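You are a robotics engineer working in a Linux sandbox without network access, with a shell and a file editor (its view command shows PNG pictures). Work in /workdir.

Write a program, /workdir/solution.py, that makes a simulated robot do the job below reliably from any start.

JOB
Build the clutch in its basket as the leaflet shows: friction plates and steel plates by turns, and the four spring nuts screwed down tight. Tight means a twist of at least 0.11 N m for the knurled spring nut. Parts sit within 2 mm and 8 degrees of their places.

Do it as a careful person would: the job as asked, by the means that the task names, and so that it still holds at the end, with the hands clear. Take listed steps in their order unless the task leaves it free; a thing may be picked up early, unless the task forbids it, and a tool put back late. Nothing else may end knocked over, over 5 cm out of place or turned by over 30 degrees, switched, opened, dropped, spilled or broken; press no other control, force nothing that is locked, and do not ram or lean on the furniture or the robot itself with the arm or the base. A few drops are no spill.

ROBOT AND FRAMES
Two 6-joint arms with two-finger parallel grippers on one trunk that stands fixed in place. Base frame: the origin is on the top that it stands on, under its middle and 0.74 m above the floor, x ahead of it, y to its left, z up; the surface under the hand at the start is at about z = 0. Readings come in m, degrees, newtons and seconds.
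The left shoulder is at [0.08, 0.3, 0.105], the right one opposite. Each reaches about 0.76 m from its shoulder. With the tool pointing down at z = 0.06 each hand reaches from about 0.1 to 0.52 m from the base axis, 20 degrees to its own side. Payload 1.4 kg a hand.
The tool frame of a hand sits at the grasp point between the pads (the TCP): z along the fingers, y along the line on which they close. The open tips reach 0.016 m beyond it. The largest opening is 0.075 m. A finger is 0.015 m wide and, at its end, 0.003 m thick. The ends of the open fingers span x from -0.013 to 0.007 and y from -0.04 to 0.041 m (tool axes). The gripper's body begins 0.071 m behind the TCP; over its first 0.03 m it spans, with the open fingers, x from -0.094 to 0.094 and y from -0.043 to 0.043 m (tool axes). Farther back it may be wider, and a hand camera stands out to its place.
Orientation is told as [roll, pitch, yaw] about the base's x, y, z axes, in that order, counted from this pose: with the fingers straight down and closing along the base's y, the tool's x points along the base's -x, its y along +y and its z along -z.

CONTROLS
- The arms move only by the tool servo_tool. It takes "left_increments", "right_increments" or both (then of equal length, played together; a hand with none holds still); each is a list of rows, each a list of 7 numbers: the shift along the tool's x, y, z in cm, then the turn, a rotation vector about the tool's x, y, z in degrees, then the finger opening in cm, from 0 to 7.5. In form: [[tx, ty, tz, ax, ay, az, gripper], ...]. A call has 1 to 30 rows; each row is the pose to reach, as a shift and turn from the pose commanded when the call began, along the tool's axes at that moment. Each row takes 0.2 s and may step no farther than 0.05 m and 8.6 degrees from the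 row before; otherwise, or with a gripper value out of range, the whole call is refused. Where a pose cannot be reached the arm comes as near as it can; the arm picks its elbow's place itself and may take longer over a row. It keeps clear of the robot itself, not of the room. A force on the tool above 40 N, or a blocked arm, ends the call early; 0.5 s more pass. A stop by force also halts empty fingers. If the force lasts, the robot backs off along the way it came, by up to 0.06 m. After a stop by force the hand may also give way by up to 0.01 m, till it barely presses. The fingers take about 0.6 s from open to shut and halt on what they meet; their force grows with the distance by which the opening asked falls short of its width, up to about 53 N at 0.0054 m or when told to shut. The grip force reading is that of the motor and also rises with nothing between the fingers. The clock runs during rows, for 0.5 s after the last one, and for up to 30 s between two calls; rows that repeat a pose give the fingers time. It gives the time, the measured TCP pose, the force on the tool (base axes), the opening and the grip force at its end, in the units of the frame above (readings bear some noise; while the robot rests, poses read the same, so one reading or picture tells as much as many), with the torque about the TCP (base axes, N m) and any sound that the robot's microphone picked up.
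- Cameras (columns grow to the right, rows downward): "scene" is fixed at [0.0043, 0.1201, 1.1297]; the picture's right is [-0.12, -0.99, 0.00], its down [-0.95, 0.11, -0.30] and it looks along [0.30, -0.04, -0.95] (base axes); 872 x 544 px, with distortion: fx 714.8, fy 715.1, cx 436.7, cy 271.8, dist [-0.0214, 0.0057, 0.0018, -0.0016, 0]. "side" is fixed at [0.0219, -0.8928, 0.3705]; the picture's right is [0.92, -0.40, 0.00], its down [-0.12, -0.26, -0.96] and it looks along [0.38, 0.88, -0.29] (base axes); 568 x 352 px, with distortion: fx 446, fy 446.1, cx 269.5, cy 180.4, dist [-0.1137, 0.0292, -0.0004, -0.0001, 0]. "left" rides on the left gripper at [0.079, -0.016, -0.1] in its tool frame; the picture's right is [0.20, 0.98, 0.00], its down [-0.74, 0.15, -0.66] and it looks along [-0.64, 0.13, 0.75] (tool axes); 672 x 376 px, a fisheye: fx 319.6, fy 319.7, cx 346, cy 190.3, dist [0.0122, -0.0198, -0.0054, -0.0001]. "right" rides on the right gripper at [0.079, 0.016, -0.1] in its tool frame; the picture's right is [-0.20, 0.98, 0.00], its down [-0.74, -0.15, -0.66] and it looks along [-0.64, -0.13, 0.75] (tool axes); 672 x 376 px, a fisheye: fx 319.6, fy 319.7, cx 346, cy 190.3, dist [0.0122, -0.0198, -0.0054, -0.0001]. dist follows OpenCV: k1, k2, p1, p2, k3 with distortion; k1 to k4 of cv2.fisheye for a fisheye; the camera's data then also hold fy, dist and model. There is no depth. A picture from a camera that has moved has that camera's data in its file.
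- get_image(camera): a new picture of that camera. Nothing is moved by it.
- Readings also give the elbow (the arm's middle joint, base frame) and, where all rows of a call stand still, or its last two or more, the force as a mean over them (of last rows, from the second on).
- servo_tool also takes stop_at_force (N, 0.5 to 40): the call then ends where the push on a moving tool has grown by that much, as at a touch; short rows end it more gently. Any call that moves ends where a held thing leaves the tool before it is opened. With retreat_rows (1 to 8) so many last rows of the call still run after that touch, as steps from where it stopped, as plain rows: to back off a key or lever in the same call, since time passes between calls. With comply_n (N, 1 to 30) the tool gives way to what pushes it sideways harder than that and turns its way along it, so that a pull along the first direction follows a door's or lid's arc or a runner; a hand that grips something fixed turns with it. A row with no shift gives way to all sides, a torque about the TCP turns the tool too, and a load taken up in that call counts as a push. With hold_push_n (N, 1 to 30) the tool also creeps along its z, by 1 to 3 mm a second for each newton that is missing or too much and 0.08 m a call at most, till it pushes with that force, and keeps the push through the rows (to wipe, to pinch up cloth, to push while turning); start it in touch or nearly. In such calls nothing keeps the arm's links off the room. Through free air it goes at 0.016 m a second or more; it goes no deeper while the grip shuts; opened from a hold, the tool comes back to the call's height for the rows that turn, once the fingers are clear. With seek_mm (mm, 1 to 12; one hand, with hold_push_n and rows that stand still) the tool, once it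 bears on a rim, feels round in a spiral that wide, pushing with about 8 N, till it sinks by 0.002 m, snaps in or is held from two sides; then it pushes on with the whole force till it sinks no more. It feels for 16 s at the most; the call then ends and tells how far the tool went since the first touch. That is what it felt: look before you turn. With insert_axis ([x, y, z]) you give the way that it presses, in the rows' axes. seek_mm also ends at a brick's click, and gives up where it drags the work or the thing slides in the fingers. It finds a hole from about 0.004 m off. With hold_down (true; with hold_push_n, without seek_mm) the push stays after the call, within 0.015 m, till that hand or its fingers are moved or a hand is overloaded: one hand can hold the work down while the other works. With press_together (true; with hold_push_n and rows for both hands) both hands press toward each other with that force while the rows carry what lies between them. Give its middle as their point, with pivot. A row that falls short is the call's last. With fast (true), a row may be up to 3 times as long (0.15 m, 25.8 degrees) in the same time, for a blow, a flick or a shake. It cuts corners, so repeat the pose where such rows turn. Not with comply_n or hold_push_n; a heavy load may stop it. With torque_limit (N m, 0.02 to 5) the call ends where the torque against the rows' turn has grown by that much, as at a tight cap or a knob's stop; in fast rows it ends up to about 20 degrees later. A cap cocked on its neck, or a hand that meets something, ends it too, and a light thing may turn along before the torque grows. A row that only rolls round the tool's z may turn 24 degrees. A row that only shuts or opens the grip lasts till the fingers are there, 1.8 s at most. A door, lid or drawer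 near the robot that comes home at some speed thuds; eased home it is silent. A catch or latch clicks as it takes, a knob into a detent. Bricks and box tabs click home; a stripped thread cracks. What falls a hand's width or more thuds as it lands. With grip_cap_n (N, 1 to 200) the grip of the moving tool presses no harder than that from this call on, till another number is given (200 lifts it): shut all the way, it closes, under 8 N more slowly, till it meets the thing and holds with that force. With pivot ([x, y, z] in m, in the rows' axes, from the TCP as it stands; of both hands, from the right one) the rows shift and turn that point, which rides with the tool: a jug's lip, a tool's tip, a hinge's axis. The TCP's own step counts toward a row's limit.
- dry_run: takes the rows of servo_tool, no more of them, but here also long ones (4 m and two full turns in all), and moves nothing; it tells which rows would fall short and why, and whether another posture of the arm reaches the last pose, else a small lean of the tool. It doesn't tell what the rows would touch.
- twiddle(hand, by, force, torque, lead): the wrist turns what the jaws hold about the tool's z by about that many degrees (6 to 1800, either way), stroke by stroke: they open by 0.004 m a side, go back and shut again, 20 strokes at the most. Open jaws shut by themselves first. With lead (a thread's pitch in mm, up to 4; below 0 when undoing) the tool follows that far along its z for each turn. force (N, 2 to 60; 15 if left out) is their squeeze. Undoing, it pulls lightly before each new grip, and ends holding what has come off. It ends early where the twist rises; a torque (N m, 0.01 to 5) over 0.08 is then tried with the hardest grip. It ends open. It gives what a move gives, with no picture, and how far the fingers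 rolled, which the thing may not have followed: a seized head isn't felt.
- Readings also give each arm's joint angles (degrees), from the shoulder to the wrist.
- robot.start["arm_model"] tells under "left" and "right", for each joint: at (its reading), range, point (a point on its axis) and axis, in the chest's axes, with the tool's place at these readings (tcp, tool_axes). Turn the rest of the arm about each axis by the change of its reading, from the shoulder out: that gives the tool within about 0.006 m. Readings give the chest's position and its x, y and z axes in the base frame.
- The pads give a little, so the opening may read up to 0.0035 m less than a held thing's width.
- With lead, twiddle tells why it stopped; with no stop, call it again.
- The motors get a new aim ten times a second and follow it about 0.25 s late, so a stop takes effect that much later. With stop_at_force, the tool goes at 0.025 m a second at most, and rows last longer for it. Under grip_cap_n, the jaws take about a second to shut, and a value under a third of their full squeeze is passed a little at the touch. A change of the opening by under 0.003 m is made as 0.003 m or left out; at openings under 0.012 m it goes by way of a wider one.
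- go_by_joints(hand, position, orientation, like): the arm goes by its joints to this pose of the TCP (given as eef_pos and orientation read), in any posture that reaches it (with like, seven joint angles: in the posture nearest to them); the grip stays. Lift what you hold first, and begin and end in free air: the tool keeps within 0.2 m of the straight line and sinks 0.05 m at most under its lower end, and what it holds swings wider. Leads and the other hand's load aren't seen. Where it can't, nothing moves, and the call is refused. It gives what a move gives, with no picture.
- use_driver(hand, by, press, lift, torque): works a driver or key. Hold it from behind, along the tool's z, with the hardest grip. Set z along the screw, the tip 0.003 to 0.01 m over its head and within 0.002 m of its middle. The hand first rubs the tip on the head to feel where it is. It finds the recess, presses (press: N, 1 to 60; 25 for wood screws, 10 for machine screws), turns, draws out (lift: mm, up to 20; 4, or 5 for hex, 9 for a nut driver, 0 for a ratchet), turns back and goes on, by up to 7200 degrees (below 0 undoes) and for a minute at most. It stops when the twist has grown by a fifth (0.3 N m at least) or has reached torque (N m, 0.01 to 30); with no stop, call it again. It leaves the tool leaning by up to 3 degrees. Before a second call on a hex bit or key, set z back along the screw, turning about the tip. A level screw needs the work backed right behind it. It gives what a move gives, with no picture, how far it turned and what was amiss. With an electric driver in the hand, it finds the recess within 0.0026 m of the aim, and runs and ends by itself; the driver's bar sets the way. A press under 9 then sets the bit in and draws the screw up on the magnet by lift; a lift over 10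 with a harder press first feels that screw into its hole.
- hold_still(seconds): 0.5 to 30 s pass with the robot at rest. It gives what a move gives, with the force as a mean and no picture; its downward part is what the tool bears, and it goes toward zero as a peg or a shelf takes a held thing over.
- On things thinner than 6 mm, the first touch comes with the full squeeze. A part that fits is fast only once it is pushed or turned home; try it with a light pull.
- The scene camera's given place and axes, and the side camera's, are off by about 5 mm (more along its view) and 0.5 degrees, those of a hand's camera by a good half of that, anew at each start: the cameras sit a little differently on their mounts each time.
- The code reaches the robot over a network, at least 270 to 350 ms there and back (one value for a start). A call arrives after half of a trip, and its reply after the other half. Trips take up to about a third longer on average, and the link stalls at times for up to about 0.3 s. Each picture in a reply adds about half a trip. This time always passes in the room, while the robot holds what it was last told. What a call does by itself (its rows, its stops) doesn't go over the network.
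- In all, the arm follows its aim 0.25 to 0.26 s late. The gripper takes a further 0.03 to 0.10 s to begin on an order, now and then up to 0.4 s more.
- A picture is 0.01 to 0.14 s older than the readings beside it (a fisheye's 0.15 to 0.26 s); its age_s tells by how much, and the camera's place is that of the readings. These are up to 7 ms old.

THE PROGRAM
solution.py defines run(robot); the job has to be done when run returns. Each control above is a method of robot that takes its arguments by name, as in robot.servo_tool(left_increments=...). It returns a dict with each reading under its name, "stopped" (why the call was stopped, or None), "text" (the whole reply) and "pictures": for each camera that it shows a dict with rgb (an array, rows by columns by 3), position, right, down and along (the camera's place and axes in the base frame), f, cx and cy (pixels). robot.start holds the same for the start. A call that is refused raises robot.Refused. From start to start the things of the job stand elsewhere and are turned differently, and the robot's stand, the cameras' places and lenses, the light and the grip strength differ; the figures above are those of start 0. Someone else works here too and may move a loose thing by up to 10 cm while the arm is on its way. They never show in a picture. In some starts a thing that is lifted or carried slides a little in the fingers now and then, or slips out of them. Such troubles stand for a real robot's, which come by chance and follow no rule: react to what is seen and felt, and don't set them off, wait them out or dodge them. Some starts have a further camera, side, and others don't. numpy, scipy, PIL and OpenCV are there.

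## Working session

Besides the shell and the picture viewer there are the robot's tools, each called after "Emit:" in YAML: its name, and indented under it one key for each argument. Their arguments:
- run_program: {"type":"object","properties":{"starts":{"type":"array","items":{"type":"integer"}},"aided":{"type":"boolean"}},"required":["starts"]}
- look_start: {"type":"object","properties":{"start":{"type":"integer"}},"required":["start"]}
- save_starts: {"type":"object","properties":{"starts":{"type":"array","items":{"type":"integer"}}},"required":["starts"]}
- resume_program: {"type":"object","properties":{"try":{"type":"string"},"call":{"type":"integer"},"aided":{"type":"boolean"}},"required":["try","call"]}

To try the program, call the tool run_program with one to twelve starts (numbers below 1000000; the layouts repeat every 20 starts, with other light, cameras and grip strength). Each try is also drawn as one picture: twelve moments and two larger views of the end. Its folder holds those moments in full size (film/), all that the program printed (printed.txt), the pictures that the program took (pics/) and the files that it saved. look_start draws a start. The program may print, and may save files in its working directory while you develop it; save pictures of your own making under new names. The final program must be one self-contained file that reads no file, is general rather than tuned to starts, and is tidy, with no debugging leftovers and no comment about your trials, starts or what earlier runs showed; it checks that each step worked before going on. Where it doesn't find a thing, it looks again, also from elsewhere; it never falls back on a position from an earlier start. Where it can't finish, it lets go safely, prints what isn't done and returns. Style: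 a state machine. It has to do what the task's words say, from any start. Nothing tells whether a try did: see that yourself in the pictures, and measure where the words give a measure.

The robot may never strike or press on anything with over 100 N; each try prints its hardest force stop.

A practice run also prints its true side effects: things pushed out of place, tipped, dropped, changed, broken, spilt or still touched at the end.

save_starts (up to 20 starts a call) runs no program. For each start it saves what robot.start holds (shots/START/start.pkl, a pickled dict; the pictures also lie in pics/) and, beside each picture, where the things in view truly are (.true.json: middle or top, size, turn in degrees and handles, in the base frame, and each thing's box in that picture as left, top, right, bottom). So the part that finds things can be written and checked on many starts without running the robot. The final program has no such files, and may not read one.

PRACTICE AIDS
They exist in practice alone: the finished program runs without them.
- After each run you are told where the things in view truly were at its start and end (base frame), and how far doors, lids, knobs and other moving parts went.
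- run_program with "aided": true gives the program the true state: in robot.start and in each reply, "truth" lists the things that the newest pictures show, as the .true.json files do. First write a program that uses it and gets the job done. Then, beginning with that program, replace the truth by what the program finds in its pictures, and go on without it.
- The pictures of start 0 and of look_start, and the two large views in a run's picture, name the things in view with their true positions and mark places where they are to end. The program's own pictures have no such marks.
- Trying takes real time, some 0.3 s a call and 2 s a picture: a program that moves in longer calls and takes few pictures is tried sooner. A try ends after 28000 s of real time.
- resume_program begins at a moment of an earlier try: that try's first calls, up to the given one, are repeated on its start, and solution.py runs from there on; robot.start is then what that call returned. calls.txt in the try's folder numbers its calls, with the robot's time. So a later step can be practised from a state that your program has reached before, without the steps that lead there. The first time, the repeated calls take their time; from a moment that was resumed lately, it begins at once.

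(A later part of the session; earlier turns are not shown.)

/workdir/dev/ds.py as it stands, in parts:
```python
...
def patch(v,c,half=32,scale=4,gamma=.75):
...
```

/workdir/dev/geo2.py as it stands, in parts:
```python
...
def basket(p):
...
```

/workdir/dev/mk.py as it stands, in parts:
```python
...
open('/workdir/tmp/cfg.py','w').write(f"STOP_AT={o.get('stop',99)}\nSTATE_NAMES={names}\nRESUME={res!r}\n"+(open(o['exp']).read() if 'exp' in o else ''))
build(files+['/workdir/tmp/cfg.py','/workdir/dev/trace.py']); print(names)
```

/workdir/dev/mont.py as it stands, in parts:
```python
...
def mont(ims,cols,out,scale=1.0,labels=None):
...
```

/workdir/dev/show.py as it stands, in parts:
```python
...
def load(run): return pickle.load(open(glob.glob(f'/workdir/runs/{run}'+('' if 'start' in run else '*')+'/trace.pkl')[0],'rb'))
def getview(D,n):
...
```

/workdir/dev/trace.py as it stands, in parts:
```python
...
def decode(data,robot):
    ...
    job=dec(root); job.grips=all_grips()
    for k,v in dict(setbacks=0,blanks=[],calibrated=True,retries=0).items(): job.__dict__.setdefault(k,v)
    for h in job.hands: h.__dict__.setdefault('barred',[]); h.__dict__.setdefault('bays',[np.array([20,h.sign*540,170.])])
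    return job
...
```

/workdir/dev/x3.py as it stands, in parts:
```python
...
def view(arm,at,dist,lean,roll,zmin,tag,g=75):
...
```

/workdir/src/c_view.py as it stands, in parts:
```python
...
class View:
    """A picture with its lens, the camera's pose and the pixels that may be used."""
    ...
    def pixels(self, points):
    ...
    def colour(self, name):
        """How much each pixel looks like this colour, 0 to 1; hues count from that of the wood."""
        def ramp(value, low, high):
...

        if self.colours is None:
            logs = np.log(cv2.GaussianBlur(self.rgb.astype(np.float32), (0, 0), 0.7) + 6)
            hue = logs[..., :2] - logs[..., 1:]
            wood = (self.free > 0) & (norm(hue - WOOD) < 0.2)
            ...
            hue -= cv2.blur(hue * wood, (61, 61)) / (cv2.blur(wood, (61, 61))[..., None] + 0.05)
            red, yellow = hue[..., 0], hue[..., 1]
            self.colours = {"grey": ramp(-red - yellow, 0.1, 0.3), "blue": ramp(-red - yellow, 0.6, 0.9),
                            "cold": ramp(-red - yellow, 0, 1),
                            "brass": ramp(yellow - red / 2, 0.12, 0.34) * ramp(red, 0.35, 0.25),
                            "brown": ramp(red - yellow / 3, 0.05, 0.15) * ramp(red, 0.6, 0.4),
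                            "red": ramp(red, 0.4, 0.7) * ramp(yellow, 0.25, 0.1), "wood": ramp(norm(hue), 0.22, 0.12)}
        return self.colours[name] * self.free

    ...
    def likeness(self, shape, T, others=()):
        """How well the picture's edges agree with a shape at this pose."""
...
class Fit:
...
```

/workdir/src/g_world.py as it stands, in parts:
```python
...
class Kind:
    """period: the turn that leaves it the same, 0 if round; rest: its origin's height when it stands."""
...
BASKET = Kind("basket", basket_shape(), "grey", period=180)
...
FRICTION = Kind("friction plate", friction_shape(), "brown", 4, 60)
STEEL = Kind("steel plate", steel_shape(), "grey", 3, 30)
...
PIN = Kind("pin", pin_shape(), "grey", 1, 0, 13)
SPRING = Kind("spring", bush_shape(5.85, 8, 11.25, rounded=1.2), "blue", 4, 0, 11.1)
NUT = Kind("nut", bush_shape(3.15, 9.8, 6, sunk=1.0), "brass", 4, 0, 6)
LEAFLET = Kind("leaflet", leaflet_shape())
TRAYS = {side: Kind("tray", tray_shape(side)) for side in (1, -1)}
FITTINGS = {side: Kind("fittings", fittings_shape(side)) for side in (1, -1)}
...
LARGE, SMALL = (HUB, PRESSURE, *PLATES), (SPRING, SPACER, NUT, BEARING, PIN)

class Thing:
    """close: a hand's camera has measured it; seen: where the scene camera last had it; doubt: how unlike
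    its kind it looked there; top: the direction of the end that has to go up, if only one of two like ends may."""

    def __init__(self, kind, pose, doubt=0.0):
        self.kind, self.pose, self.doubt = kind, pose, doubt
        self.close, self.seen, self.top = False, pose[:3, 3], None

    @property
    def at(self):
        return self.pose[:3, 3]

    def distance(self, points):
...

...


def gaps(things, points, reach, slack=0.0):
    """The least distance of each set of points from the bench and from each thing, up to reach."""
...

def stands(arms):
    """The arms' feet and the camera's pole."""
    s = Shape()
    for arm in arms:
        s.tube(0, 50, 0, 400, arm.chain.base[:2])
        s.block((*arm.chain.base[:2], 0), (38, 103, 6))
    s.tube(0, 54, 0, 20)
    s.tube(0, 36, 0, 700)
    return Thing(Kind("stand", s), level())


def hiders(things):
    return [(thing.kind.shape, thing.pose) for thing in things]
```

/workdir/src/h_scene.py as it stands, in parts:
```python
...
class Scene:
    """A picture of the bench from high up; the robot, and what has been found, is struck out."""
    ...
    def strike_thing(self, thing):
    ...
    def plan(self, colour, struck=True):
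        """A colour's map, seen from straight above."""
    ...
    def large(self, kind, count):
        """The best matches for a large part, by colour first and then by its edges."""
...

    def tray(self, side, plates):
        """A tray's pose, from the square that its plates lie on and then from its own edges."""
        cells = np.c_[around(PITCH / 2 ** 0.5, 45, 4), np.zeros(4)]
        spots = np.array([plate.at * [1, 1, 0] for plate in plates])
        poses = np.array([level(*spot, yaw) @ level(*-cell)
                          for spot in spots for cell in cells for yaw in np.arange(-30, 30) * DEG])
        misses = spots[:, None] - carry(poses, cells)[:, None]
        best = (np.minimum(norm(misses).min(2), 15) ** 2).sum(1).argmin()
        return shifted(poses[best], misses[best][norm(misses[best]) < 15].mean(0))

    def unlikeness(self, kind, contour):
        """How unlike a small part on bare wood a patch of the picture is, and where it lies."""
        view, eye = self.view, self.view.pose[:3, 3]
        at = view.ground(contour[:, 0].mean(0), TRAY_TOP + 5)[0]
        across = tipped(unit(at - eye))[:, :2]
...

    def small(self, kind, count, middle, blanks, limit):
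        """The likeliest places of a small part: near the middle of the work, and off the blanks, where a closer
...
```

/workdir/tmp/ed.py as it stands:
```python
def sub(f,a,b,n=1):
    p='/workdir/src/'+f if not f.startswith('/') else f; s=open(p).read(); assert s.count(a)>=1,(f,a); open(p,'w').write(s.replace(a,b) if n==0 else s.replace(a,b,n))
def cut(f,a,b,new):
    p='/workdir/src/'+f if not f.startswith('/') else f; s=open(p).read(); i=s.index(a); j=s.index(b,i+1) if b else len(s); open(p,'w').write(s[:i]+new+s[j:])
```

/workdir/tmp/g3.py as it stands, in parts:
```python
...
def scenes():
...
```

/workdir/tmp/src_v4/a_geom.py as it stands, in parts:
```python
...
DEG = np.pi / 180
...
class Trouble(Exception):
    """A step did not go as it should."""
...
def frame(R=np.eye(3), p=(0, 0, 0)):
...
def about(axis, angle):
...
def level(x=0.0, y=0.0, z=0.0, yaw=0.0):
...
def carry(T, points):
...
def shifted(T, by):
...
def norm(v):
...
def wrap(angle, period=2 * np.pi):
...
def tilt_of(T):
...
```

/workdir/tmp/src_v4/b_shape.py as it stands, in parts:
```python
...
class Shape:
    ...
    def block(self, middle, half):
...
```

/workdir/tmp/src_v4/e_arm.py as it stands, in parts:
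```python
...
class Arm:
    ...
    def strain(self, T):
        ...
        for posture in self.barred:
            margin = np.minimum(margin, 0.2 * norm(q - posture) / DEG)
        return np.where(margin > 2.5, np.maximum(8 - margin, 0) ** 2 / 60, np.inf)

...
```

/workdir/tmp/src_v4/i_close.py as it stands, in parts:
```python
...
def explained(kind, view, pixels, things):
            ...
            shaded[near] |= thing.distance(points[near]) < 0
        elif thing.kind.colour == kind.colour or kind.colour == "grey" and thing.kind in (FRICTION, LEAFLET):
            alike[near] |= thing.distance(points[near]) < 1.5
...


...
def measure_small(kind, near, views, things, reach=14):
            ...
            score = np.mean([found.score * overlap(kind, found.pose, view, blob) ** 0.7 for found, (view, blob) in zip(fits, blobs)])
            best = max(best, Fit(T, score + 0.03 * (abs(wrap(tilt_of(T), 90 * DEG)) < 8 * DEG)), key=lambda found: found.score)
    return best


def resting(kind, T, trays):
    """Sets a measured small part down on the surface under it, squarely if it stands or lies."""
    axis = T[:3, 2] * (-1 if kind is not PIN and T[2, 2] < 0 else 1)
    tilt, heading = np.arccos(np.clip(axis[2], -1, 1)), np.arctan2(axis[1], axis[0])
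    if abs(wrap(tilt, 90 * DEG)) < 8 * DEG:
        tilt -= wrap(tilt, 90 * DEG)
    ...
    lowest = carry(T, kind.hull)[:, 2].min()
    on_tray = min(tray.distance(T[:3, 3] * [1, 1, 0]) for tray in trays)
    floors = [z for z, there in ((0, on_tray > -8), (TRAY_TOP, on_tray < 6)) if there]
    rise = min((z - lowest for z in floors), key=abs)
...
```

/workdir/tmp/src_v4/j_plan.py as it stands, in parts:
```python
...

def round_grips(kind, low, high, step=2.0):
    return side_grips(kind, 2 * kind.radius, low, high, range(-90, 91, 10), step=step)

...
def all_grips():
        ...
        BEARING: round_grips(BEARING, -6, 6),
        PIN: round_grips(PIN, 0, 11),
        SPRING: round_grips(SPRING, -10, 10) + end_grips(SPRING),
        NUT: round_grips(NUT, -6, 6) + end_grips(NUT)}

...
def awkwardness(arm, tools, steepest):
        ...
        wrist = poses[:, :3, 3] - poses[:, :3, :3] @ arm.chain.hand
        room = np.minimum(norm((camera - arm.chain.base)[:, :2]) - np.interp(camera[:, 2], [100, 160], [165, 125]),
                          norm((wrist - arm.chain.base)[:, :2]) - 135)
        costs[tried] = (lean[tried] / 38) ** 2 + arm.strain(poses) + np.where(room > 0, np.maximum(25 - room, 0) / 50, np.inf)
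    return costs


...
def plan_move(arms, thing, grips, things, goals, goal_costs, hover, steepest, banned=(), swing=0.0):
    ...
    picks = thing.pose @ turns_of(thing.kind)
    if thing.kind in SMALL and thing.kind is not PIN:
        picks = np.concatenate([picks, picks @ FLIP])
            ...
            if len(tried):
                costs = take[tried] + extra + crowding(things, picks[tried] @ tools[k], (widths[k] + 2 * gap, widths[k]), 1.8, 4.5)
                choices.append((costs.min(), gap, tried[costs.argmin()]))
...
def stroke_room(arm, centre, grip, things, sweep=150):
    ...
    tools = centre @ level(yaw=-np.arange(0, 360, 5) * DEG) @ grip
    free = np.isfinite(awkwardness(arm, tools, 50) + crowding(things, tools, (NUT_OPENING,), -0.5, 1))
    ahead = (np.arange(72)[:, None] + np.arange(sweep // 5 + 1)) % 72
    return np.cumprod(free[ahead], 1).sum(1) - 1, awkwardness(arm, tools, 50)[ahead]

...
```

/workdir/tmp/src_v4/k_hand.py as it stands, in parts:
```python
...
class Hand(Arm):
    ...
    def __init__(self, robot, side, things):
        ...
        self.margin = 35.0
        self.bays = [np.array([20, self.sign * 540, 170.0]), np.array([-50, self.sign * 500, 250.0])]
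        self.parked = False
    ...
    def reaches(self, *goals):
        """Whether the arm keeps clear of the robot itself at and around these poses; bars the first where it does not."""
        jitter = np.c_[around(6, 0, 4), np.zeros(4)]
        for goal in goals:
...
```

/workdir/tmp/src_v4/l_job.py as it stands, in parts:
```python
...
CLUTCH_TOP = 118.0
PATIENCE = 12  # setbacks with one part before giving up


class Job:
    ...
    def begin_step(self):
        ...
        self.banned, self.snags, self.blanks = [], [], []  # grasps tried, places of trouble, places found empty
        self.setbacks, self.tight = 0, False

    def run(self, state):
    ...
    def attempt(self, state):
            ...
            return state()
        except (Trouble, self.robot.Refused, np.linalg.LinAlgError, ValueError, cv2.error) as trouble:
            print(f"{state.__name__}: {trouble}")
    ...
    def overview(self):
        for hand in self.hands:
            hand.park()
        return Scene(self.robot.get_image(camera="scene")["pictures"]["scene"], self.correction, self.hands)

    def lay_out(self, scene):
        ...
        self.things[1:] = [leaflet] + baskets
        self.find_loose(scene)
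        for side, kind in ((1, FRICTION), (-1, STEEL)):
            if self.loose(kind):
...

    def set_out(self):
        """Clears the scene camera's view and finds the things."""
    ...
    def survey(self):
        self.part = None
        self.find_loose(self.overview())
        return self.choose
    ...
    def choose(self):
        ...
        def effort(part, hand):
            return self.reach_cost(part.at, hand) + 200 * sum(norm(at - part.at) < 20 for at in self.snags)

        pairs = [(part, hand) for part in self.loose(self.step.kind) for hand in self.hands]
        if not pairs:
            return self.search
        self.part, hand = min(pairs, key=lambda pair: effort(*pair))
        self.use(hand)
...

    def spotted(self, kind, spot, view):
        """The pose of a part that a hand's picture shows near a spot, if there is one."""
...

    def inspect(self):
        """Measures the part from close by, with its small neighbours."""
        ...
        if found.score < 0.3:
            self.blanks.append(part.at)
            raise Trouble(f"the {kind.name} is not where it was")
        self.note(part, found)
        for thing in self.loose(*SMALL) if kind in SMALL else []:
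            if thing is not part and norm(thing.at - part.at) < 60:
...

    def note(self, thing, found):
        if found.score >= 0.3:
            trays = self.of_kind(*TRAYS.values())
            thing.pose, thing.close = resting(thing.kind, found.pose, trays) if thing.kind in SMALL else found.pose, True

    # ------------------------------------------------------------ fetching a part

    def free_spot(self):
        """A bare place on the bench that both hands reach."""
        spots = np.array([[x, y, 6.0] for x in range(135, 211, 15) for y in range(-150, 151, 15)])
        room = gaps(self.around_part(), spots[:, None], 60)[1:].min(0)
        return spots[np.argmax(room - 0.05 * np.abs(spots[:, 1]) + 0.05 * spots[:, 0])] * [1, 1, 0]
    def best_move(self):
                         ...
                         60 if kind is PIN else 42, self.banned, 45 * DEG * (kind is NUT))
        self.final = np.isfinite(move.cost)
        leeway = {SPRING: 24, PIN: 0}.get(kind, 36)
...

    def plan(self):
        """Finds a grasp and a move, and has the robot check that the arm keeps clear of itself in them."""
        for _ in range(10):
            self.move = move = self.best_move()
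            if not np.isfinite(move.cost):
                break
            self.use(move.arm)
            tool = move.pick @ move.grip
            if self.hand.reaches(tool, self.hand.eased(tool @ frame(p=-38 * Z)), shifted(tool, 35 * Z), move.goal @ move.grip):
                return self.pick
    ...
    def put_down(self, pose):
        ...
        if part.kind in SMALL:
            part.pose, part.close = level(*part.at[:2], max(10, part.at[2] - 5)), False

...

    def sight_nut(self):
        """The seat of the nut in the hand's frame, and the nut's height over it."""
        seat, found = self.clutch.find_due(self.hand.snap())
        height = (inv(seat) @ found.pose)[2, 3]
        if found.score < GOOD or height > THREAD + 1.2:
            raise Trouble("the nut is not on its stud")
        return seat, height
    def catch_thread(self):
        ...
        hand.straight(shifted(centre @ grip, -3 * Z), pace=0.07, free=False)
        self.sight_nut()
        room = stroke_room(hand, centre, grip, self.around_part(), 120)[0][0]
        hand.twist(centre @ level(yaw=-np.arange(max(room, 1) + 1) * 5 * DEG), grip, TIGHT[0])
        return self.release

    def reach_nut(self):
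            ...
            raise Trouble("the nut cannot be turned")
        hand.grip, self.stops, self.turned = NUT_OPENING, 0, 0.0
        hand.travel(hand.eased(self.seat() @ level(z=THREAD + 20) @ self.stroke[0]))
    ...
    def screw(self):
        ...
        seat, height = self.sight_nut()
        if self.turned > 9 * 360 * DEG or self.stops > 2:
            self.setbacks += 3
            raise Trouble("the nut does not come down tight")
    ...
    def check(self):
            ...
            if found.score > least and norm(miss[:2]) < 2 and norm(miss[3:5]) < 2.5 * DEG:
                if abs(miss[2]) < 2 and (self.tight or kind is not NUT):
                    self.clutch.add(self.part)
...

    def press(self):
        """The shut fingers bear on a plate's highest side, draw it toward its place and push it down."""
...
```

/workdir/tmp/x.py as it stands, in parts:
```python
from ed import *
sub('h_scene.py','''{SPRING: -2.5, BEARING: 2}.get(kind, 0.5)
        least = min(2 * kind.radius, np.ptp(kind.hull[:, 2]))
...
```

```bash
cd /workdir; cat tmp/g3.py | head -30; cat dev/show.py | head -40; cat tmp/g4.py
```

```text
from g2 import *
np.set_printoptions(suppress=True,linewidth=220,precision=2)
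def scenes():
    for key,s,mid,rgb,pose,focal,centre,dist,op in pickle.load(open('/workdir/tmp/scenes.pkl','rb')):
        sc=object.__new__(Scene); sc.view=View(dict(rgb=rgb,f=focal[0],fy=focal[1],cx=centre[0],cy=centre[1],dist=dist,right=X,down=Y,along=Z,position=[0,0,0])); sc.view.pose=pose; sc.open=op
        yield key,s,mid,sc
def cold(v):
    logs=np.log(cv2.GaussianBlur(v.rgb.astype(np.float32),(0,0),.7)+6); hue=logs[...,:2]-logs[...,1:]
    wood=norm(hue-WOOD)<.2; hue-=np.median(hue[wood],0); wood=(norm(hue)<.11).astype(np.float32)[...,None]
    hue-=cv2.blur(hue*wood,(61,61))/(cv2.blur(wood,(61,61))[...,None]+.05); return -hue.sum(-1)
if __name__=='__main__':
    F={}; missing=[]
    for key,s,mid,sc in scenes():
        v=sc.view; L=labels(s); C=cold(v); hit=set()
        for contour in cv2.findContours((v.colour('grey')*sc.open>.5).astype(np.uint8),cv2.RETR_EXTERNAL,cv2.CHAIN_APPROX_NONE)[0]:
            if len(contour)<8: continue
            rim=v.ground(contour[:,0],14); c,sides,_=cv2.minAreaRect(rim[:,:2].astype(np.float32)); at=np.r_[c,14]
            if max(sides)>45 or norm(at-mid)>520: continue
            m=np.zeros_like(sc.open); cv2.drawContours(m,[contour],-1,1,-1); m=m>0
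            pr=v.pixels(at+np.c_[around(max(sides)/2+8,0,24),np.zeros(24)]); pr=tuple(np.clip(pr.round().astype(int),0,v.size-1).T[::-1])
            wood=np.maximum(v.colour('wood')[pr],.7*(sc.open[pr]==0)).mean(); light=v.tone.mean(-1); ref=np.median(light[pr])
            d=[norm((at-p)[:2]) for k,p in L]; i=int(np.argmin(d)); name=L[i][0].name if d[i]<22 else 'other'; hit.add(i if d[i]<22 else -1)
            ce=tuple(v.pixels(at).round().astype(int)[::-1])
            F.setdefault(name,[]).append([min(sides),max(sides),np.percentile(C[m],85),wood,light[m].mean()/ref,light[m].min()/ref,light[ce]/ref,C[ce]/np.percentile(C[m],85),m.sum()*(norm(at-v.pose[:3,3])/v.focal[0])**2/(sides[0]+1.5)/(sides[1]+1.5)])
        for i,(k,p) in enumerate(L):
            px=v.pixels(p).round().astype(int)
            if k.colour!='brass' and i not in hit and (px>8).all() and (px<v.size-8).all() and sc.open[px[1]-6:px[1]+7,px[0]-6:px[0]+7].all(): missing.append((key,k.name,p.round().tolist()))
    print('short long cold wood mean min centre hollow fill')
    for n,f in F.items():
        print(n,len(f))
"""show.py RUN views [cols] [scale] [full|raw]: pictures with the fits drawn in"""
import sys,glob,pickle; sys.path[:0]=['/workdir/src','/workdir/dev']
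from l_job import *
from mont import mont
np.set_printoptions(suppress=True,linewidth=200,precision=2)
KINDS={k.name:k for k in (BASKET,LEAFLET,*LARGE,*SMALL)}
def load(run): return pickle.load(open(glob.glob(f'/workdir/runs/{run}'+('' if 'start' in run else '*')+'/trace.pkl')[0],'rb'))
def getview(D,n):
    p=dict(D['views'][n]); p['rgb']=cv2.imdecode(p['png'],1); v=View(p)
    if 'pose' in p: v.pose=p['pose']
    if p.get('eye') is not None: cover_hand(v,p['eye'],p['width']); v.width=p['width']; v.eye=p['eye']
    return v
def render(D,n,scale=2,mode='',items=None):
    v=getview(D,n); im=cv2.resize((255*(v.rgb[:,:,::-1]/255.)**.7).astype(np.uint8),None,fx=scale,fy=scale,interpolation=cv2.INTER_CUBIC)
    F=[(KINDS[f[1]].shape,f[2],[(KINDS[a].shape,T) for a,T in f[5] if a in KINDS]) for f in D['fits'] if f[0]==n] if items is None else items
    for (sh,T,oth),col in zip(F if 'raw' not in mode else [],[(0,0,255),(0,255,0),(255,255,0),(255,0,255),(0,255,255)]*9):
        for p in (v.pixels(carry(T,v.outline(sh,T,oth)[0]))+.5)*scale-.5: cv2.circle(im,(int(round(p[0])),int(round(p[1]))),1 if scale>=2 else 0,col,-1)
    if 'full' not in mode and v.fisheye:
        box=(260,60,440,240) if 'tight' in mode else (190,10,510,290); im=im[int(box[1]*scale):int(box[3]*scale),int(box[0]*scale):int(box[2]*scale)]
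    return im
if __name__=='__main__':
    ims=[];lab=[]
    for spec in sys.argv[1].split('+'):
        run,idx=spec.split(':'); D=load(run)
        for n in map(int,idx.split(',')): ims.append(render(D,n,float(sys.argv[3]) if len(sys.argv)>3 else 2,' '.join(sys.argv[4:]))); lab.append('%d %s'%(n,D['views'][n]['state']))
    mont(ims,int(sys.argv[2]) if len(sys.argv)>2 else 3,'/workdir/tmp/a.png',labels=lab)
from g3 import *
from mont import mont
from ds import patch
want={101:[(207,-217)],142:[(473,141)],'027_start43':[(199,-112)],'027_start31':[(414,-472)],116:[(133,243)],130:[(449,-262)],100:[(150,-128)],125:[(536,-195)]}
ims=[];lab=[]
for key,s,mid,sc in scenes():
    v=sc.view; rgb=v.rgb
    for q in want.get(key,[]):
        c=v.pixels(np.r_[q,14.]); v.colour('grey'); v.rgb=rgb; ims.append(patch(v,c,32,3)); lab.append(str(key)+str(q))
        v.rgb=(np.dstack([.4*(sc.open==0),v.colour('grey')*.6,v.colour('brass')])*255).astype(np.uint8); ims.append(patch(v,c,32,3,1)); lab.append(''); v.rgb=rgb
mont(ims,8,'/workdir/tmp/a.png',labels=lab)
```

```bash
cd /workdir/tmp; cat > e1.py <<'EOF'
from ed import *
sub('c_view.py','''            logs = np.log(cv2.GaussianBlur(self.rgb.astype(np.float32), (0, 0), 0.7) + 6)
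''','''            smooth = cv2.GaussianBlur(self.rgb.astype(np.float32), (0, 0), 0.7)
            logs, light = np.log(smooth + 6), smooth[..., 1]
''')
sub('c_view.py','''            red, yellow = hue[..., 0], hue[..., 1]
''','''            red, yellow = hue[..., 0], hue[..., 1]
            brass = ramp(yellow - red / 2, 0.12, 0.34) * ramp(red, 0.35, 0.25)
            glare = ramp(light, 228, 246) * ramp(light / cv2.medianBlur(light.astype(np.uint8), 91).clip(1), 1.05, 1.15)
            patches = cv2.connectedComponents((glare > 0.1).astype(np.uint8))[1]
            glare *= np.isin(patches, patches[cv2.dilate(brass, np.ones((5, 5))) > 0.5])  # brass may shine white
''')
sub('c_view.py','''                            "cold": ramp(-red - yellow, 0, 1),
                            "brass": ramp(yellow - red / 2, 0.12, 0.34) * ramp(red, 0.35, 0.25),
''','''                            "cold": ramp(-red - yellow, 0, 1), "brass": np.maximum(brass, glare),
''')
EOF
python3 e1.py; cat > g7.py <<'EOF'
from g3 import *
from mont import mont
from ds import patch
import show
want={116:[(133,243)],100:[(150,-128)]}
ims=[];lab=[]
def add(v,c,r,z,l):
    rgb=v.rgb; v.colour('grey'); ims.append(patch(v,c,r,z)); lab.append(l)
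    v.rgb=(np.dstack([0*v.free,v.colour('grey')*.6,v.colour('brass')])*255).astype(np.uint8); ims.append(patch(v,c,r,z,1)); lab.append(''); v.rgb=rgb
for key,s,mid,sc in scenes():
    for q in want.get(key,[]): add(sc.view,sc.view.pixels(np.r_[q,14.]),32,3,str(key))
D=show.load('027_start48')
for n in (145,146,196,197):
    v=show.getview(D,n); add(v,np.array([350,160]),96,1,str(n))
mont(ims,6,'/workdir/tmp/a.png',labels=lab)
EOF
rm -f a.png; python3 g7.py
```

```text
(no output)
```

View /workdir/tmp/a.png

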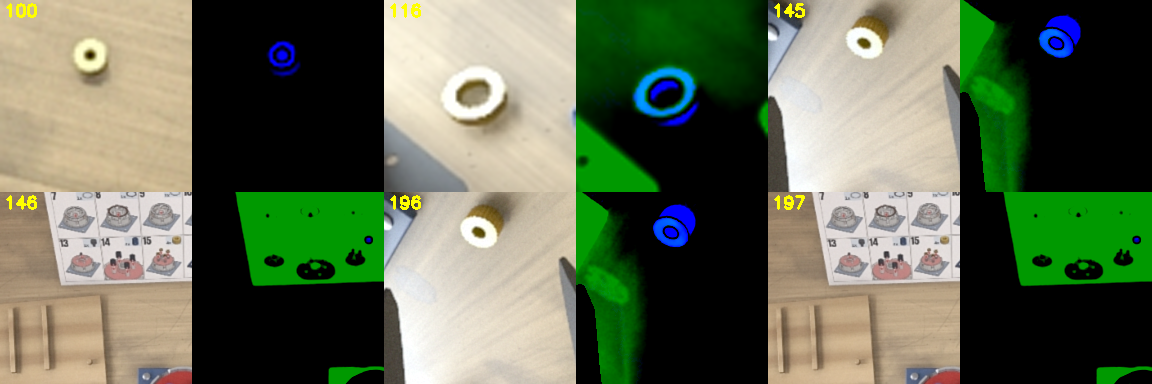

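```bash
cd /workdir/tmp; cat > e1.py <<'EOF'
from ed import *
sub('c_view.py','''  # brass may shine white
''','''  # brass may shine white
            brass = np.maximum(brass, cv2.morphologyEx(np.maximum(brass, glare), cv2.MORPH_CLOSE, np.ones((3, 3))) * (patches > 0))
''')
sub('c_view.py','"brass": np.maximum(brass, glare),','"brass": brass,')
sub('c_view.py','''            patches = cv2.connectedComponents((glare > 0.1).astype(np.uint8))[1]
''','''            patches = cv2.connectedComponents(cv2.dilate((glare > 0.1).astype(np.uint8), np.ones((3, 3))))[1]
''')
sub('c_view.py','patches[cv2.dilate(brass, np.ones((5, 5))) > 0.5])','patches[cv2.dilate(brass, np.ones((3, 3))) > 0.5])')
sub('i_close.py','''        elif thing.kind.colour == kind.colour or kind.colour == "grey" and thing.kind in (FRICTION, LEAFLET):''','''        elif thing.kind.colour == kind.colour or thing.kind is LEAFLET or kind.colour == "grey" and thing.kind is FRICTION:''')
EOF
python3 e1.py; time python3 g6.py
```

```text
7 FALSE pin(367,441)4.5=
10 FALSE bea(350,468)4.4=
101 FALSE pin(326,-458)3.1=
109 pin(507,-11)#1 1.7 FALSE pin(219,423)1.0=
113 spr(389,145)#3 7.2
115 bea(551,-291)-
130 pin(451,-263)#1 8.4
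132 spr(361,130)#3 6.8
135 bea(542,-287)-
136 spr(52,78)#3 6.2 FALSE pin(300,281)4.6=
155 bea(550,-293)-
159 FALSE bea(307,440)4.2=
023_start29 spr(272,151)#3 6.0
027_start31 pin(414,-471)- FALSE pin(435,-461)1.0=
027_start53 FALSE pin(168,-124)4.0=bea
spring true [1.75 3.46 4.48 5.91] false [6.18 7.59 8.5  8.95 9.1  9.67]
spacer true [1.46 2.33 3.08 3.53] false [ 9.15 12.   12.41 12.74 12.85 12.91]
nut true [0.74 1.47 2.01 2.66] false [ 9.8  13.75]
bearing true [ 0.96  2.63  6.8  20.  ] false [2.93 4.44 5.76 6.18 6.87 7.14]
pin true [1.31 2.93 4.35 8.32] false [0.98 3.15 4.54 5.52 6.13 6.61]
real	0m16.819s
user	0m29.581s
sys	0m2.360s
```

```bash
cd /workdir; awk '$1==1160,0' runs/027_start43/trace.txt | head -0; grep -n "" runs/027_start43/trace.txt | awk -F: '{ $1=""; print }' | awk '/^ 11[0-9][0-9] t/{f=1} f' | grep -v "basket\|dry\]" | cut -c1-170 | head -90
```

```text
 1103 t2203 lower 
     sink True lag 0.2 of 5.0 calls 1
     sink True lag 4.0 of 4.0 calls 3
     drop 1.0
 1107 t2219 release 
 1110 t2225 check 
     DUE v188 spring 0.64 n88 [0.1 0.3 0. ] [ 0.3  0.  -0. ] twist 0.0
 1114 t2231 survey 
 1118 t2241 choose spring #16
 1118 t2241 inspect 
     v190 spring 0.00 at [135.9 170.3  14. ] tilt 0
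     v190 spring 0.64 at [133.2 169.5  11.8] tilt 0
 1127 t2258 plan 
     right final cost 0.2 at [133.2 169.5  10.3] tilt 0 lean 10/10 goal z 83 gap 6 held [ 0. -0. 10.] 2s
 1132 t2258 pick 
     v192 spring 0.72 n97 d [ 1.7 -0.3  0.1] [0.1 0.3 0. ]
     arrive 3 [ 0.5  0.5 -0.7]
     width 14.8 held [ 0.2 -0.   7.6]
 1144 t2287 study_load 
     v193 spring 0.58 n41 d [ 1.9 -0.7  0.9] [ 0.  -0.5 -0. ]
     v193 spring 0.57 n42 d [ 2.  -0.8  0.8] [ 0.1 -0.5  0. ]
     width 14.8 held [-1.9 -0.1  7. ]
 1145 t2287 align 
     v194 spring 0.52 n42 d [-0.5 -0.1  0.5] [ 0.1 -0.4  0. ]
     v194 spring 0.52 n39 d [-0.   0.3  0.3] [0.  6.6 0. ]
     v195 spring 0.47 n41 d [-0.4 -0.1  0.3] [0.1 0.  0. ]
     v195 spring 0.47 n41 d [-0.4 -0.1  0.3] [0.1 0.  0. ]
     width 14.8 held [-1.5  0.1  6.6]
 1154 t2303 lower 
     sink True lag -1.5 of 5.0 calls 1
     sink True lag -0.7 of 4.0 calls 2
     drop 1.0
 1157 t2313 release 
 1160 t2320 check 
     DUE v196 spring 0.57 n67 [-0.3 -0.2 -0.1] [ 0.2 -0.4 -0. ] twist -0.5
 1164 t2324 survey 
 1168 t2333 choose nut #17
 1168 t2333 inspect 
     v198 nut 0.00 at [ 308.1 -138.9   14. ] tilt 0
     v198 nut 0.63 at [ 307.6 -136.6   10.2] tilt 89
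     v198 nut 0.63 at [ 349.5 -161.3   15.2] tilt 2
 1176 t2348 plan 
     right ASIDE cost 2.1 at [ 307.6 -136.6    9.8] tilt 90 lean 30/36 goal z 10 gap 6 held [ 0. -0. 10.] 1s
 1180 t2348 pick 
     v200 nut 0.62 n86 d [ 0.7 -1.7  0.4] [ 0.1 -0.9 -0. ]
     arrive 1 [ 0.6  0.  -0.7]
     width 18.9 held [-0.6 -0.   8.6]
 1188 t2368 study_load 
     v201 nut 0.53 n51 d [-0.5 -1.4  0.8] [-0.4 -0.1  0. ]
     v201 nut 0.50 n51 d [-0.3 -0.4  0.4] [-0.4  0.3  0. ]
     width 18.9 held [0.2 0.4 7.2]
 1189 t2368 set_aside 
     arrive 4 [ 2.1 -3.4  3.2]
 1201 t2397 inspect 
     v202 nut 0.00 at [182.2  -3.2  10. ] tilt 0
     v202 nut 0.68 at [180.4  -0.2   6.5] tilt 1
 1209 t2408 plan 
     right final cost 0.5 at [180.4  -0.2   6. ] tilt 0 lean 0/0 goal z 107 gap 6 held [-0. -0. 12.] 2s
 1213 t2408 pick 
     v204 nut 0.63 n88 d [-2.2  0.4  0.2] [-0.1 -0.2  0. ]
     arrive 2 [ 0.  -0.6  1.4]
     width 18.1 held [ 0.4 -0.  12.2]
 1223 t2432 study_load 
     v205 nut 0.72 n46 d [-0.4  0.   0.4] [ 0.  -0.1 -0. ]
     v205 nut 0.71 n46 d [-0.2  0.   0.2] [ 0.  -0.2  0. ]
     width 18.1 held [ 0.8  0.1 11.8]
 1224 t2432 align 
     v206 nut 0.75 n46 d [-0.3  0.2 -0.5] [-0.2  0.2 -0. ]
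     v206 nut 0.75 n46 d [-0.2  0.1 -0.3] [-0.2  0.3  0. ]
     v207 nut 0.74 n46 d [-0.1  0.1 -0.2] [-0.1  0.3  0. ]
     v207 nut 0.74 n46 d [-0.1  0.1 -0.2] [-0.1  0.3  0. ]
     width 18.1 held [ 0.6  0.  12. ]
 1233 t2451 lower 
     drop 6.0
 1233 t2451 catch_thread 
     DUE v208 nut 0.65 n47 [ 0.4 -0.2  1.7] [ 0.2  0.3 -0. ] twist -0.2
 1237 t2463 release 
 1239 t2468 reach_nut 
 1243 t2476 screw 
     DUE v209 nut 0.67 n84 [ 0.2 -0.3 -1.5] [0.6 0.1 0. ] twist -0.1
     arrive 1 [-0.1  1.   0.3]
     turned 150 stops 0 sweep 150
 1251 t2500 screw 
     DUE v210 nut 0.58 n83 [ 0.2 -0.2 -1.7] [ 0.2  0.3 -0. ] twist -1.0
     arrive 1 [ 0.1  0.2 -0.8]
     turned 300 stops 0 sweep 150
 1259 t2522 screw 
     DUE v211 nut 0.63 n83 [-0.1 -0.1 -1.8] [ 0.2 -0.2  0. ] twist -1.0
     arrive 1 [-0.5 -0.4  0.3]
     turned 450 stops 0 sweep 150
```

```bash
cd /workdir/tmp; cat > e1.py <<'EOF'
from ed import *
# things
cut('g_world.py','class Thing:','    @property\n    def at','''class Thing:
    """close: a hand's camera has measured it; seen: where the scene camera last had it;
    doubt: how unlike its kind it looked there; sided: it matters which of its ends is up."""

    def __init__(self, kind, pose, doubt=0.0):
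        self.kind, self.pose, self.doubt = kind, pose, doubt
        self.close, self.seen, self.sided = False, pose[:3, 3], kind is PIN

''')
cut('g_world.py','def stands(arms):','def hiders','''def stands(arms):
    """The arms' feet and the camera's pole."""
    s = Shape()
    for arm in arms:
        s.block((*arm.chain.base[:2], 0), (37, 106, 50))
        s.tube(0, 52, 0, 95, arm.chain.base[:2])
        s.tube(0, 34, 0, 400, arm.chain.base[:2])
    s.tube(0, 54, 0, 20)
    s.tube(0, 44, 0, 75)
    s.tube(0, 20, 0, 700, (-15, 0))
    return Thing(Kind("stand", s), level())


''')
sub('i_close.py','''    axis = T[:3, 2] * (-1 if kind is not PIN and T[2, 2] < 0 else 1)
    tilt, heading = np.arccos(np.clip(axis[2], -1, 1)), np.arctan2(axis[1], axis[0])
''','''    tilt, heading = tilt_of(T), np.arctan2(T[1, 2], T[0, 2])
''')
sub('i_close.py','''    on_tray = min(tray.distance(T[:3, 3] * [1, 1, 0]) for tray in trays)
''','''    on_tray = min((tray.distance(T[:3, 3] * [1, 1, 0]) for tray in trays), default=0)
''')
sub('i_close.py','''            best = max(best, Fit(T, score + 0.03 * (abs(wrap(tilt_of(T), 90 * DEG)) < 8 * DEG)), key=lambda found: found.score)
''','''            score += 0.03 * (abs(wrap(tilt_of(T), 90 * DEG)) < 8 * DEG) - 0.03 * max(0, -3 - carry(T, kind.hull)[:, 2].min())
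            best = max(best, Fit(T, score), key=lambda found: found.score)
''')
# planner
sub('e_arm.py','0.2 * norm(q - posture) / DEG','0.4 * norm(q - posture) / DEG')
sub('k_hand.py','around(6, 0, 4)','around(4, 0, 4)')
sub('k_hand.py','[np.array([20, self.sign * 540, 170.0]), np.array([-50, self.sign * 500, 250.0])]','[np.array([-100, self.sign * 590, 190.0]), np.array([20, self.sign * 540, 170.0])]')
cut('j_plan.py','        room = np.minimum(norm((camera','    return costs\n','''        eye_out, wrist_out = norm((np.array([camera, wrist]) - arm.chain.base)[..., :2])
        room = np.minimum(eye_out - np.interp(camera[:, 2], [100, 160], [165, 125]), wrist_out - 135)
        cramp = np.where((eye_out > 70) & (wrist_out > 85), np.maximum(25 - room, 0) / 50 + np.maximum(-room, 0) / 50, np.inf)
        costs[tried] = (lean[tried] / 38) ** 2 + arm.strain(poses) + cramp
''')
sub('j_plan.py','if thing.kind in SMALL and thing.kind is not PIN:','if thing.kind in SMALL and not thing.sided:')
sub('j_plan.py','take[tried] + extra + crowding(things, picks[tried] @ tools[k], (widths[k] + 2 * gap, widths[k]), 1.8, 4.5)','take[tried] + extra + 2.8 * crowding(things, picks[tried] @ tools[k], (widths[k] + 2 * gap, widths[k]), 0, 4.5)')
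sub('j_plan.py','''    free = np.isfinite(awkwardness(arm, tools, 50) + crowding(things, tools, (NUT_OPENING,), -0.5, 1))
''','''    costs = awkwardness(arm, tools, 50)
    free = (costs < 1.4) & np.isfinite(crowding(things, tools, (NUT_OPENING,), -0.5, 1))
''')
sub('j_plan.py','1).sum(1) - 1, awkwardness(arm, tools, 50)[ahead]','1).sum(1) - 1, costs[ahead]')
sub('j_plan.py','''def round_grips(kind, low, high, step=2.0):
    return side_grips(kind, 2 * kind.radius, low, high, range(-90, 91, 10), step=step)''','''def round_grips(kind, low, high, step=2.0):
    return side_grips(kind, 2 * kind.radius, low, high, np.arange(-90, 91, 5 * step), step=step)''')
# scene
cut('h_scene.py','    def tray(self, side, plates):','    def unlikeness','''    def tray(self, side, plates):
        """A tray's pose, from the square that its plates lie on and from its own edges."""
        cells = np.c_[around(PITCH / 2 ** 0.5, 45, 4), np.zeros(4)]
        spots = np.array([plate.at * [1, 1, 0] for plate in plates])
        poses = np.array([level(*spot, yaw) @ level(*-cell)
                          for spot in spots for cell in cells for yaw in np.arange(-30, 30) * DEG])
        misses = spots[:, None] - carry(poses, cells)[:, None]
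        near = norm(misses)[..., None] < 15
        poses = shifted(poses, (misses * near).sum((1, 2)) / near.sum((1, 2)))
        costs = (np.minimum(norm(misses).min(2), 15) ** 2).sum(1) / 200
        return min(zip(poses[costs < costs.min() + 0.15], costs[costs < costs.min() + 0.15]), key=lambda option:
                   option[1] - sum(self.view.likeness(kinds[side].shape, option[0]) for kinds in (TRAYS, FITTINGS)))[0]

''')
# job
J='l_job.py'
sub(J,'''PATIENCE = 12  # setbacks with one part before giving up
''','''PATIENCE = 16  # setbacks with one part before giving up
LOOKOUTS = np.array([[x, side * y, 10.0] for side in (1, -1) for x, y in ((150, 120), (240, 400), (400, 160), (440, 400), (560, 130))])
''')
sub(J,'''        self.setbacks, self.tight = 0, False
''','''        self.lookouts, self.setbacks, self.turned, self.tight = [], 0, 0.0, False
''')
sub(J,'''        return Scene(self.robot.get_image(camera="scene")["pictures"]["scene"], self.correction, self.hands)
''','''        view = View(self.robot.get_image(camera="scene")["pictures"]["scene"])
        view.pose = view.pose @ self.correction
        return Scene(view, self.hands)

    def change_bays(self):
        """The arms are to wait elsewhere, so that they hide other parts of the bench."""
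        for hand in self.hands:
            hand.bays.reverse()
            hand.parked = False
''')
cut(J,'''        self.find_loose(scene)
        for side, kind''','    def set_out','''        self.find_loose(scene, LARGE + SMALL)

    def find_loose(self, scene, kinds):
        """Brings the loose parts of these kinds up to date; those that have not stirred keep what is known of them."""
        for thing in self.of_kind(BASKET, LEAFLET, *LARGE, *SMALL):
            if thing in self.built or thing.kind not in kinds and thing.kind not in SMALL:
                scene.strike_thing(thing)
        for kind in sorted(kinds, key=lambda kind: kind in SMALL and 1 + (kind is not self.step.kind)):
            known = self.loose(kind)
            self.things[:] = [thing for thing in self.things if thing not in known]
            count = kind.count - len(self.of_kind(kind))
            blanks, limit = (self.blanks, 10) if kind is self.step.kind else ([], 7)
            for thing in scene.large(kind, count) if kind in LARGE else scene.small(kind, count, self.clutch.basket.at, blanks, limit):
                self.things.append(next((old for old in known if old.close and norm((old.seen - thing.seen)[:2]) < 3), thing))
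        for side, kind in ((1, FRICTION), (-1, STEEL)):
            if self.loose(kind) and not self.of_kind(TRAYS[side]):
                pose = scene.tray(side, self.loose(kind))
                self.things += [Thing(TRAYS[side], pose), Thing(FITTINGS[side], pose)]

''')
sub(J,'self.find_loose(self.overview())','self.find_loose(self.overview(), LARGE + SMALL)')
sub(J,'''            return self.reach_cost(part.at, hand) + 200 * sum(norm(at - part.at) < 20 for at in self.snags)
''','''            snags = sum(norm(at - part.at) < 20 for at in self.snags)
            return self.reach_cost(part.at, hand) + 200 * snags + 40 * max(part.doubt - 4, 0)
''')
sub(J,'''        if not pairs:
            return self.search
''','''        if not pairs:
            return self.search if self.lookouts else self.begin_search
''')
cut(J,'    def spotted(self','    def inspect','''    def begin_search(self):
        """Lists the places to look over for a part that the scene camera does not show, the likeliest first."""
        middle = self.clutch.basket.at
        inside = carry(self.clutch.basket.pose, np.r_[[70 * Z], np.c_[around(80, 45, 4), np.full(4, 20)]])
        spots = list(LOOKOUTS) + list(inside) * (self.step.kind in SMALL)
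        self.lookouts = sorted(spots, key=lambda spot: norm((spot - self.snags[0])[:2]) if self.snags else -norm(spot - middle))
        self.blanks, self.setbacks = [], self.setbacks + 2
        self.change_bays()
        return self.survey

    def search(self):
        """A hand's camera looks over one more place: the clutch from close by, the bench from high up."""
        kind, spot = self.step.kind, self.lookouts.pop(0)
        self.use(min(self.hands, key=lambda hand: self.reach_cost(spot, hand) + 80 * (hand is not self.hand)))
        if spot[2] > 15:
            views = [self.look(spot)]
            found = measure_small(kind, spot, views + [self.look(spot, views)], self.fixtures(), 65)
            self.things += [Thing(kind, found.pose)] * bool(found.score > 0.3)
        else:
            self.find_loose(Scene(self.look(spot, farther=120), self.hands), [kind])
        return self.choose

''')
sub(J,'''            self.blanks.append(part.at)
            raise Trouble(f"the {kind.name} is not where it was")
        self.note(part, found)
''','''            print(f"inspect: no {kind.name} at {part.at.round()}")
            self.blanks.append(part.at)
            self.snags.append(part.at)
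            self.setbacks += 0.4
            part.close = False
            return self.survey
        self.note(part, found)
        self.lookouts = []
''')
cut(J,'    def note(self','    # ------------------------------------------------------------ fetching','''    def note(self, thing, found):
        if found.score >= 0.3:
            pose = found.pose
            if thing.kind in SMALL:
                turned_over = thing.kind is not PIN and pose[:3, 2] @ thing.pose[:3, 2] < 0  # both ends look alike
                pose = resting(thing.kind, pose @ FLIP if turned_over else pose, self.of_kind(*TRAYS.values()))
            thing.pose, thing.close = pose, True

''')
sub(J,'room = gaps(self.around_part(), spots[:, None], 60)[1:].min(0)','room = gaps(self.around_part(), spots[:, None], 60)[1:].min(0, initial=60)')
cut(J,'        self.final = np.isfinite(move.cost)','    def plan(self)','''        leeway, detour = {SPRING: 24, PIN: 0}.get(kind, 36), 2 + 2 * self.setbacks
        self.final = kind in LARGE or move.cost <= detour + 1
        for tips in [] if self.final else [np.arange(-leeway, leeway + 1, 12), np.array([-90, 90]), np.array([180])]:
            poses = np.array([shifted(T, Z * (0.5 - carry(T, kind.hull)[:, 2].min())) for T in frame(about(Y, tips * DEG))])
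            goals = (level(*self.free_spot()) @ turns @ poses[:, None]).reshape(-1, 4, 4)
            costs = np.repeat((wrap(tips, 90) / max(leeway, 1)) ** 2, len(turns)) + detour
            aside = plan_move(self.hands, part, self.grips[kind], things, goals, costs, 0, 50, self.banned)
            if np.isfinite(min(aside.cost, move.cost)):
                self.final = move.cost <= aside.cost
                return move if self.final else aside
        return move

''')
sub(J,'for _ in range(10):\n            self.move = move','for _ in range(25):\n            self.move = move')
sub(J,'part.pose, part.close = level(*part.at[:2], max(10, part.at[2] - 5)), False','part.pose, part.close = shifted(part.pose, Z * max(10 - part.at[2], -5)), False')
sub(J,'''    def sight_nut(self):
        """The seat of the nut in the hand's frame, and the nut's height over it."""''','''    def sight_nut(self, slack=1.2):
        """The seat of the nut in the hand's frame, and the nut's height over it."""''')
sub(J,'height > THREAD + 1.2:\n            raise','height > THREAD + slack:\n            raise')
sub(J,'        self.sight_nut()\n','        self.sight_nut(3)\n')
sub(J,'''* 5 * DEG), grip, TIGHT[0])
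''','''* 5 * DEG), grip, TIGHT[0])
        self.turned = 0.0
''')
sub(J,'hand.grip, self.stops, self.turned = NUT_OPENING, 0, 0.0','hand.grip, self.stops = NUT_OPENING, 0')
sub(J,'''        if self.turned > 9 * 360 * DEG or self.stops > 2:
''','''        if self.turned > 10 * 360 * DEG or height < 0.5 and self.turned < 360 * DEG:
            self.part.pose = self.seat() @ level(z=height)
            return self.turn_over
        if self.stops > 2:
''')
sub(J,'''                if abs(miss[2]) < 2 and (self.tight or kind is not NUT):''','''                if self.tight if kind is NUT else abs(miss[2]) < 2:''')
sub(J,'''    def press(self):''','''    def turn_over(self):
        """A nut that slides on its stud without taking the thread is taken off, to go on by its other end."""
        self.hand.let_go(NUT_OPENING, CLUTCH_TOP)
        self.part.pose, self.part.sided = self.part.pose @ FLIP, True
        self.setbacks += 1
        return self.plan

    def press(self):''')
sub(J,'''            for hand in self.hands:
                hand.bays.reverse()
                hand.parked = False
            return self.set_out''','''            self.change_bays()
            return self.set_out''')
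sub('/workdir/dev/trace.py',"    for k,v in dict(setbacks=0,blanks=[],calibrated=True,retries=0).items(): job.__dict__.setdefault(k,v)\n","""    for k,v in dict(setbacks=0,blanks=[],calibrated=True,retries=0,lookouts=[],turned=0.0).items(): job.__dict__.setdefault(k,v)
    for t in job.things: t.__dict__.setdefault('doubt',0.); t.__dict__.setdefault('sided',t.kind is PIN)
    job.things[0]=stands(job.hands)
""")
EOF
python3 e1.py; cd ..; python3 dev/mk.py resume=027_start43:1243 stop=18
```

```text
resume at (1243, 'screw', 17)
['align', 'begin_search', 'calibrate', 'catch_thread', 'check', 'choose', 'finish', 'inspect', 'lower', 'mend', 'pick', 'plan', 'press', 'reach_nut', 'recover', 'release', 'screw', 'search', 'set_aside', 'set_out', 'study_load', 'survey', 'turn_over']
```

```bash
cd /workdir/tmp; cat > e1.py <<'EOF'
from ed import *
J='l_job.py'
sub(J,'''        self.blanks, self.setbacks = [], self.setbacks + 2
''','''        self.setbacks += 2
''')
sub(J,'''            self.find_loose(Scene(self.look(spot, farther=120), self.hands), [kind])
''','''            self.find_loose(Scene(self.look(spot, farther=120), self.hands), [kind])
        if not self.lookouts:
            self.blanks = []
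''')
sub(J,'''            self.setbacks += 0.4
            part.close = False
            return self.survey
''','''            self.things.remove(part)
            self.part, self.setbacks = None, self.setbacks + 0.4
            return self.choose if self.lookouts and self.loose(kind) else self.survey
''')
sub(J,'self.turned < 360 * DEG','self.turned < 2.5 * 360 * DEG')
EOF
python3 e1.py; cd ..; python3 dev/mk.py resume=027_start43:1243 stop=18 >/dev/null
```

```text
(no output)
```

Emit:
resume_program:
  try: "027_start43"
  call: 1243

```text
start 43: the program ran to its end; ended at 2502 s after 12 calls; force stops 0; side effects: none; picture: runs/032_start43/film.png
truly, at the start (base frame, m): clutch basket middle [0.324, -0.036, 0.035], turned -90.0 degrees; hub spacer middle [0.643, 0.227, 0.004], turned -5.0 degrees; clutch hub middle [0.469, -0.047, 0.032], turned -90.0 degrees; friction plate middle [0.284, 0.342, 0.019], turned -95.0 degrees; steel plate middle [0.285, -0.268, 0.018], turned -94.0 degrees; friction plate middle [0.271, 0.199, 0.019], turned -95.0 degrees; steel plate middle [0.274, -0.412, 0.018], turned -94.0 degrees; friction plate middle [0.427, 0.33, 0.019], turned -95.0 degrees; steel plate middle [0.429, -0.279, 0.018], turned -94.0 degrees; friction plate middle [0.415, 0.186, 0.019], turned -95.0 degrees; red pressure plate middle [0.417, -0.395, 0.029], turned 165.0 degrees; lifter bearing middle [0.127, -0.2, 0.006], turned 16.0 degrees; lifter pin middle [0.199, -0.112, 0.013], turned 38.0 degrees; clutch spring middle [0.128, 0.171, 0.011], turned 22.0 degrees; clutch spring middle [0.276, 0.087, 0.02], turned 83.0 degrees; clutch spring middle [0.324, 0.081, 0.02], turned 72.0 degrees
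truly, at the end (base frame, m): clutch basket middle [0.324, -0.036, 0.035], turned -90.0 degrees; hub spacer middle [0.325, -0.036, 0.036], turned -79.0 degrees; clutch hub middle [0.325, -0.035, 0.072], turned -91.0 degrees; friction plate middle [0.324, -0.036, 0.046], turned -30.0 degrees; steel plate middle [0.325, -0.035, 0.053], turned 179.0 degrees; friction plate middle [0.325, -0.035, 0.051], turned 91.0 degrees; steel plate middle [0.325, -0.035, 0.048], turned -179.0 degrees; friction plate middle [0.325, -0.036, 0.056], turned -90.0 degrees; steel plate middle [0.325, -0.035, 0.059], turned 179.0 degrees; friction plate middle [0.325, -0.036, 0.061], turned -90.0 degrees; red pressure plate middle [0.325, -0.036, 0.075], turned 0.0 degrees; lifter bearing middle [0.325, -0.036, 0.087], turned 67.0 degrees; lifter pin middle [0.325, -0.036, 0.093], turned 32.0 degrees; clutch spring middle [0.345, -0.016, 0.082], turned 68.0 degrees; clutch spring middle [0.304, -0.014, 0.082], turned -101.0 degrees; clutch spring middle [0.304, -0.056, 0.082], turned 143.0 degrees
plan: no way to grasp the nut
n state
    try: nxt=inner(self)
             ~~~~~^^^^^^
  File "solution.py", line 2190, in reach_nut
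    self.stroke = plan_stroke(hand, self.seat() @ level(z=2), self.around_part())
                  ~~~~~~~~~~~^^^^^^^^^^^^^^^^^^^^^^^^^^^^^^^^^^^^^^^^^^^^^^^^^^^^
  File "solution.py", line 1450, in plan_stroke
    room, costs = stroke_room(arm, centre, grip, things)
                  ~~~~~~~~~~~^^^^^^^^^^^^^^^^^^^^^^^^^^^
  File "solution.py", line 1439, in stroke_room
    costs = awkwardness(arm, tools, 50)
  File "solution.py", line 1375, in awkwardness
    camera = (poses @ arm.mount)[:, :3, 3]
                      ^^^^^^^^^
AttributeError: 'NoneType' object has no attribute 'mount'

t 2502 cpu 3
```

```bash
cd /workdir/tmp; cat > e1.py <<'EOF'
from ed import *
J='l_job.py'
sub('j_plan.py','''def round_grips(kind, low, high, step=2.0):
    return side_grips(kind, 2 * kind.radius, low, high, np.arange(-90, 91, 5 * step), step=step)''','''def round_grips(kind, low, high, step=2.0, sweep=90):
    return side_grips(kind, 2 * kind.radius, low, high, np.arange(-sweep, sweep + 1, 5 * step), step=step)''')
sub('j_plan.py','round_grips(PIN, 0, 11)','round_grips(PIN, 0, 11, sweep=180)')
sub('j_plan.py','round_grips(NUT, -6, 6)','round_grips(NUT, -6, 6, sweep=180)')
sub(J,'''            self.move = move = self.best_move()
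            if not np.isfinite(move.cost):
                break
            self.use(move.arm)
''','''            move = self.best_move()
            if not np.isfinite(move.cost):
                break
            self.move = move
            self.use(move.arm)
''')
sub(J,'except (Trouble, self.robot.Refused, np.linalg.LinAlgError, ValueError, cv2.error) as trouble:','except Exception as trouble:')
EOF
python3 e1.py; cd ..; python3 dev/mk.py resume=027_start43:1243 stop=18 >/dev/null
```

```text
(no output)
```

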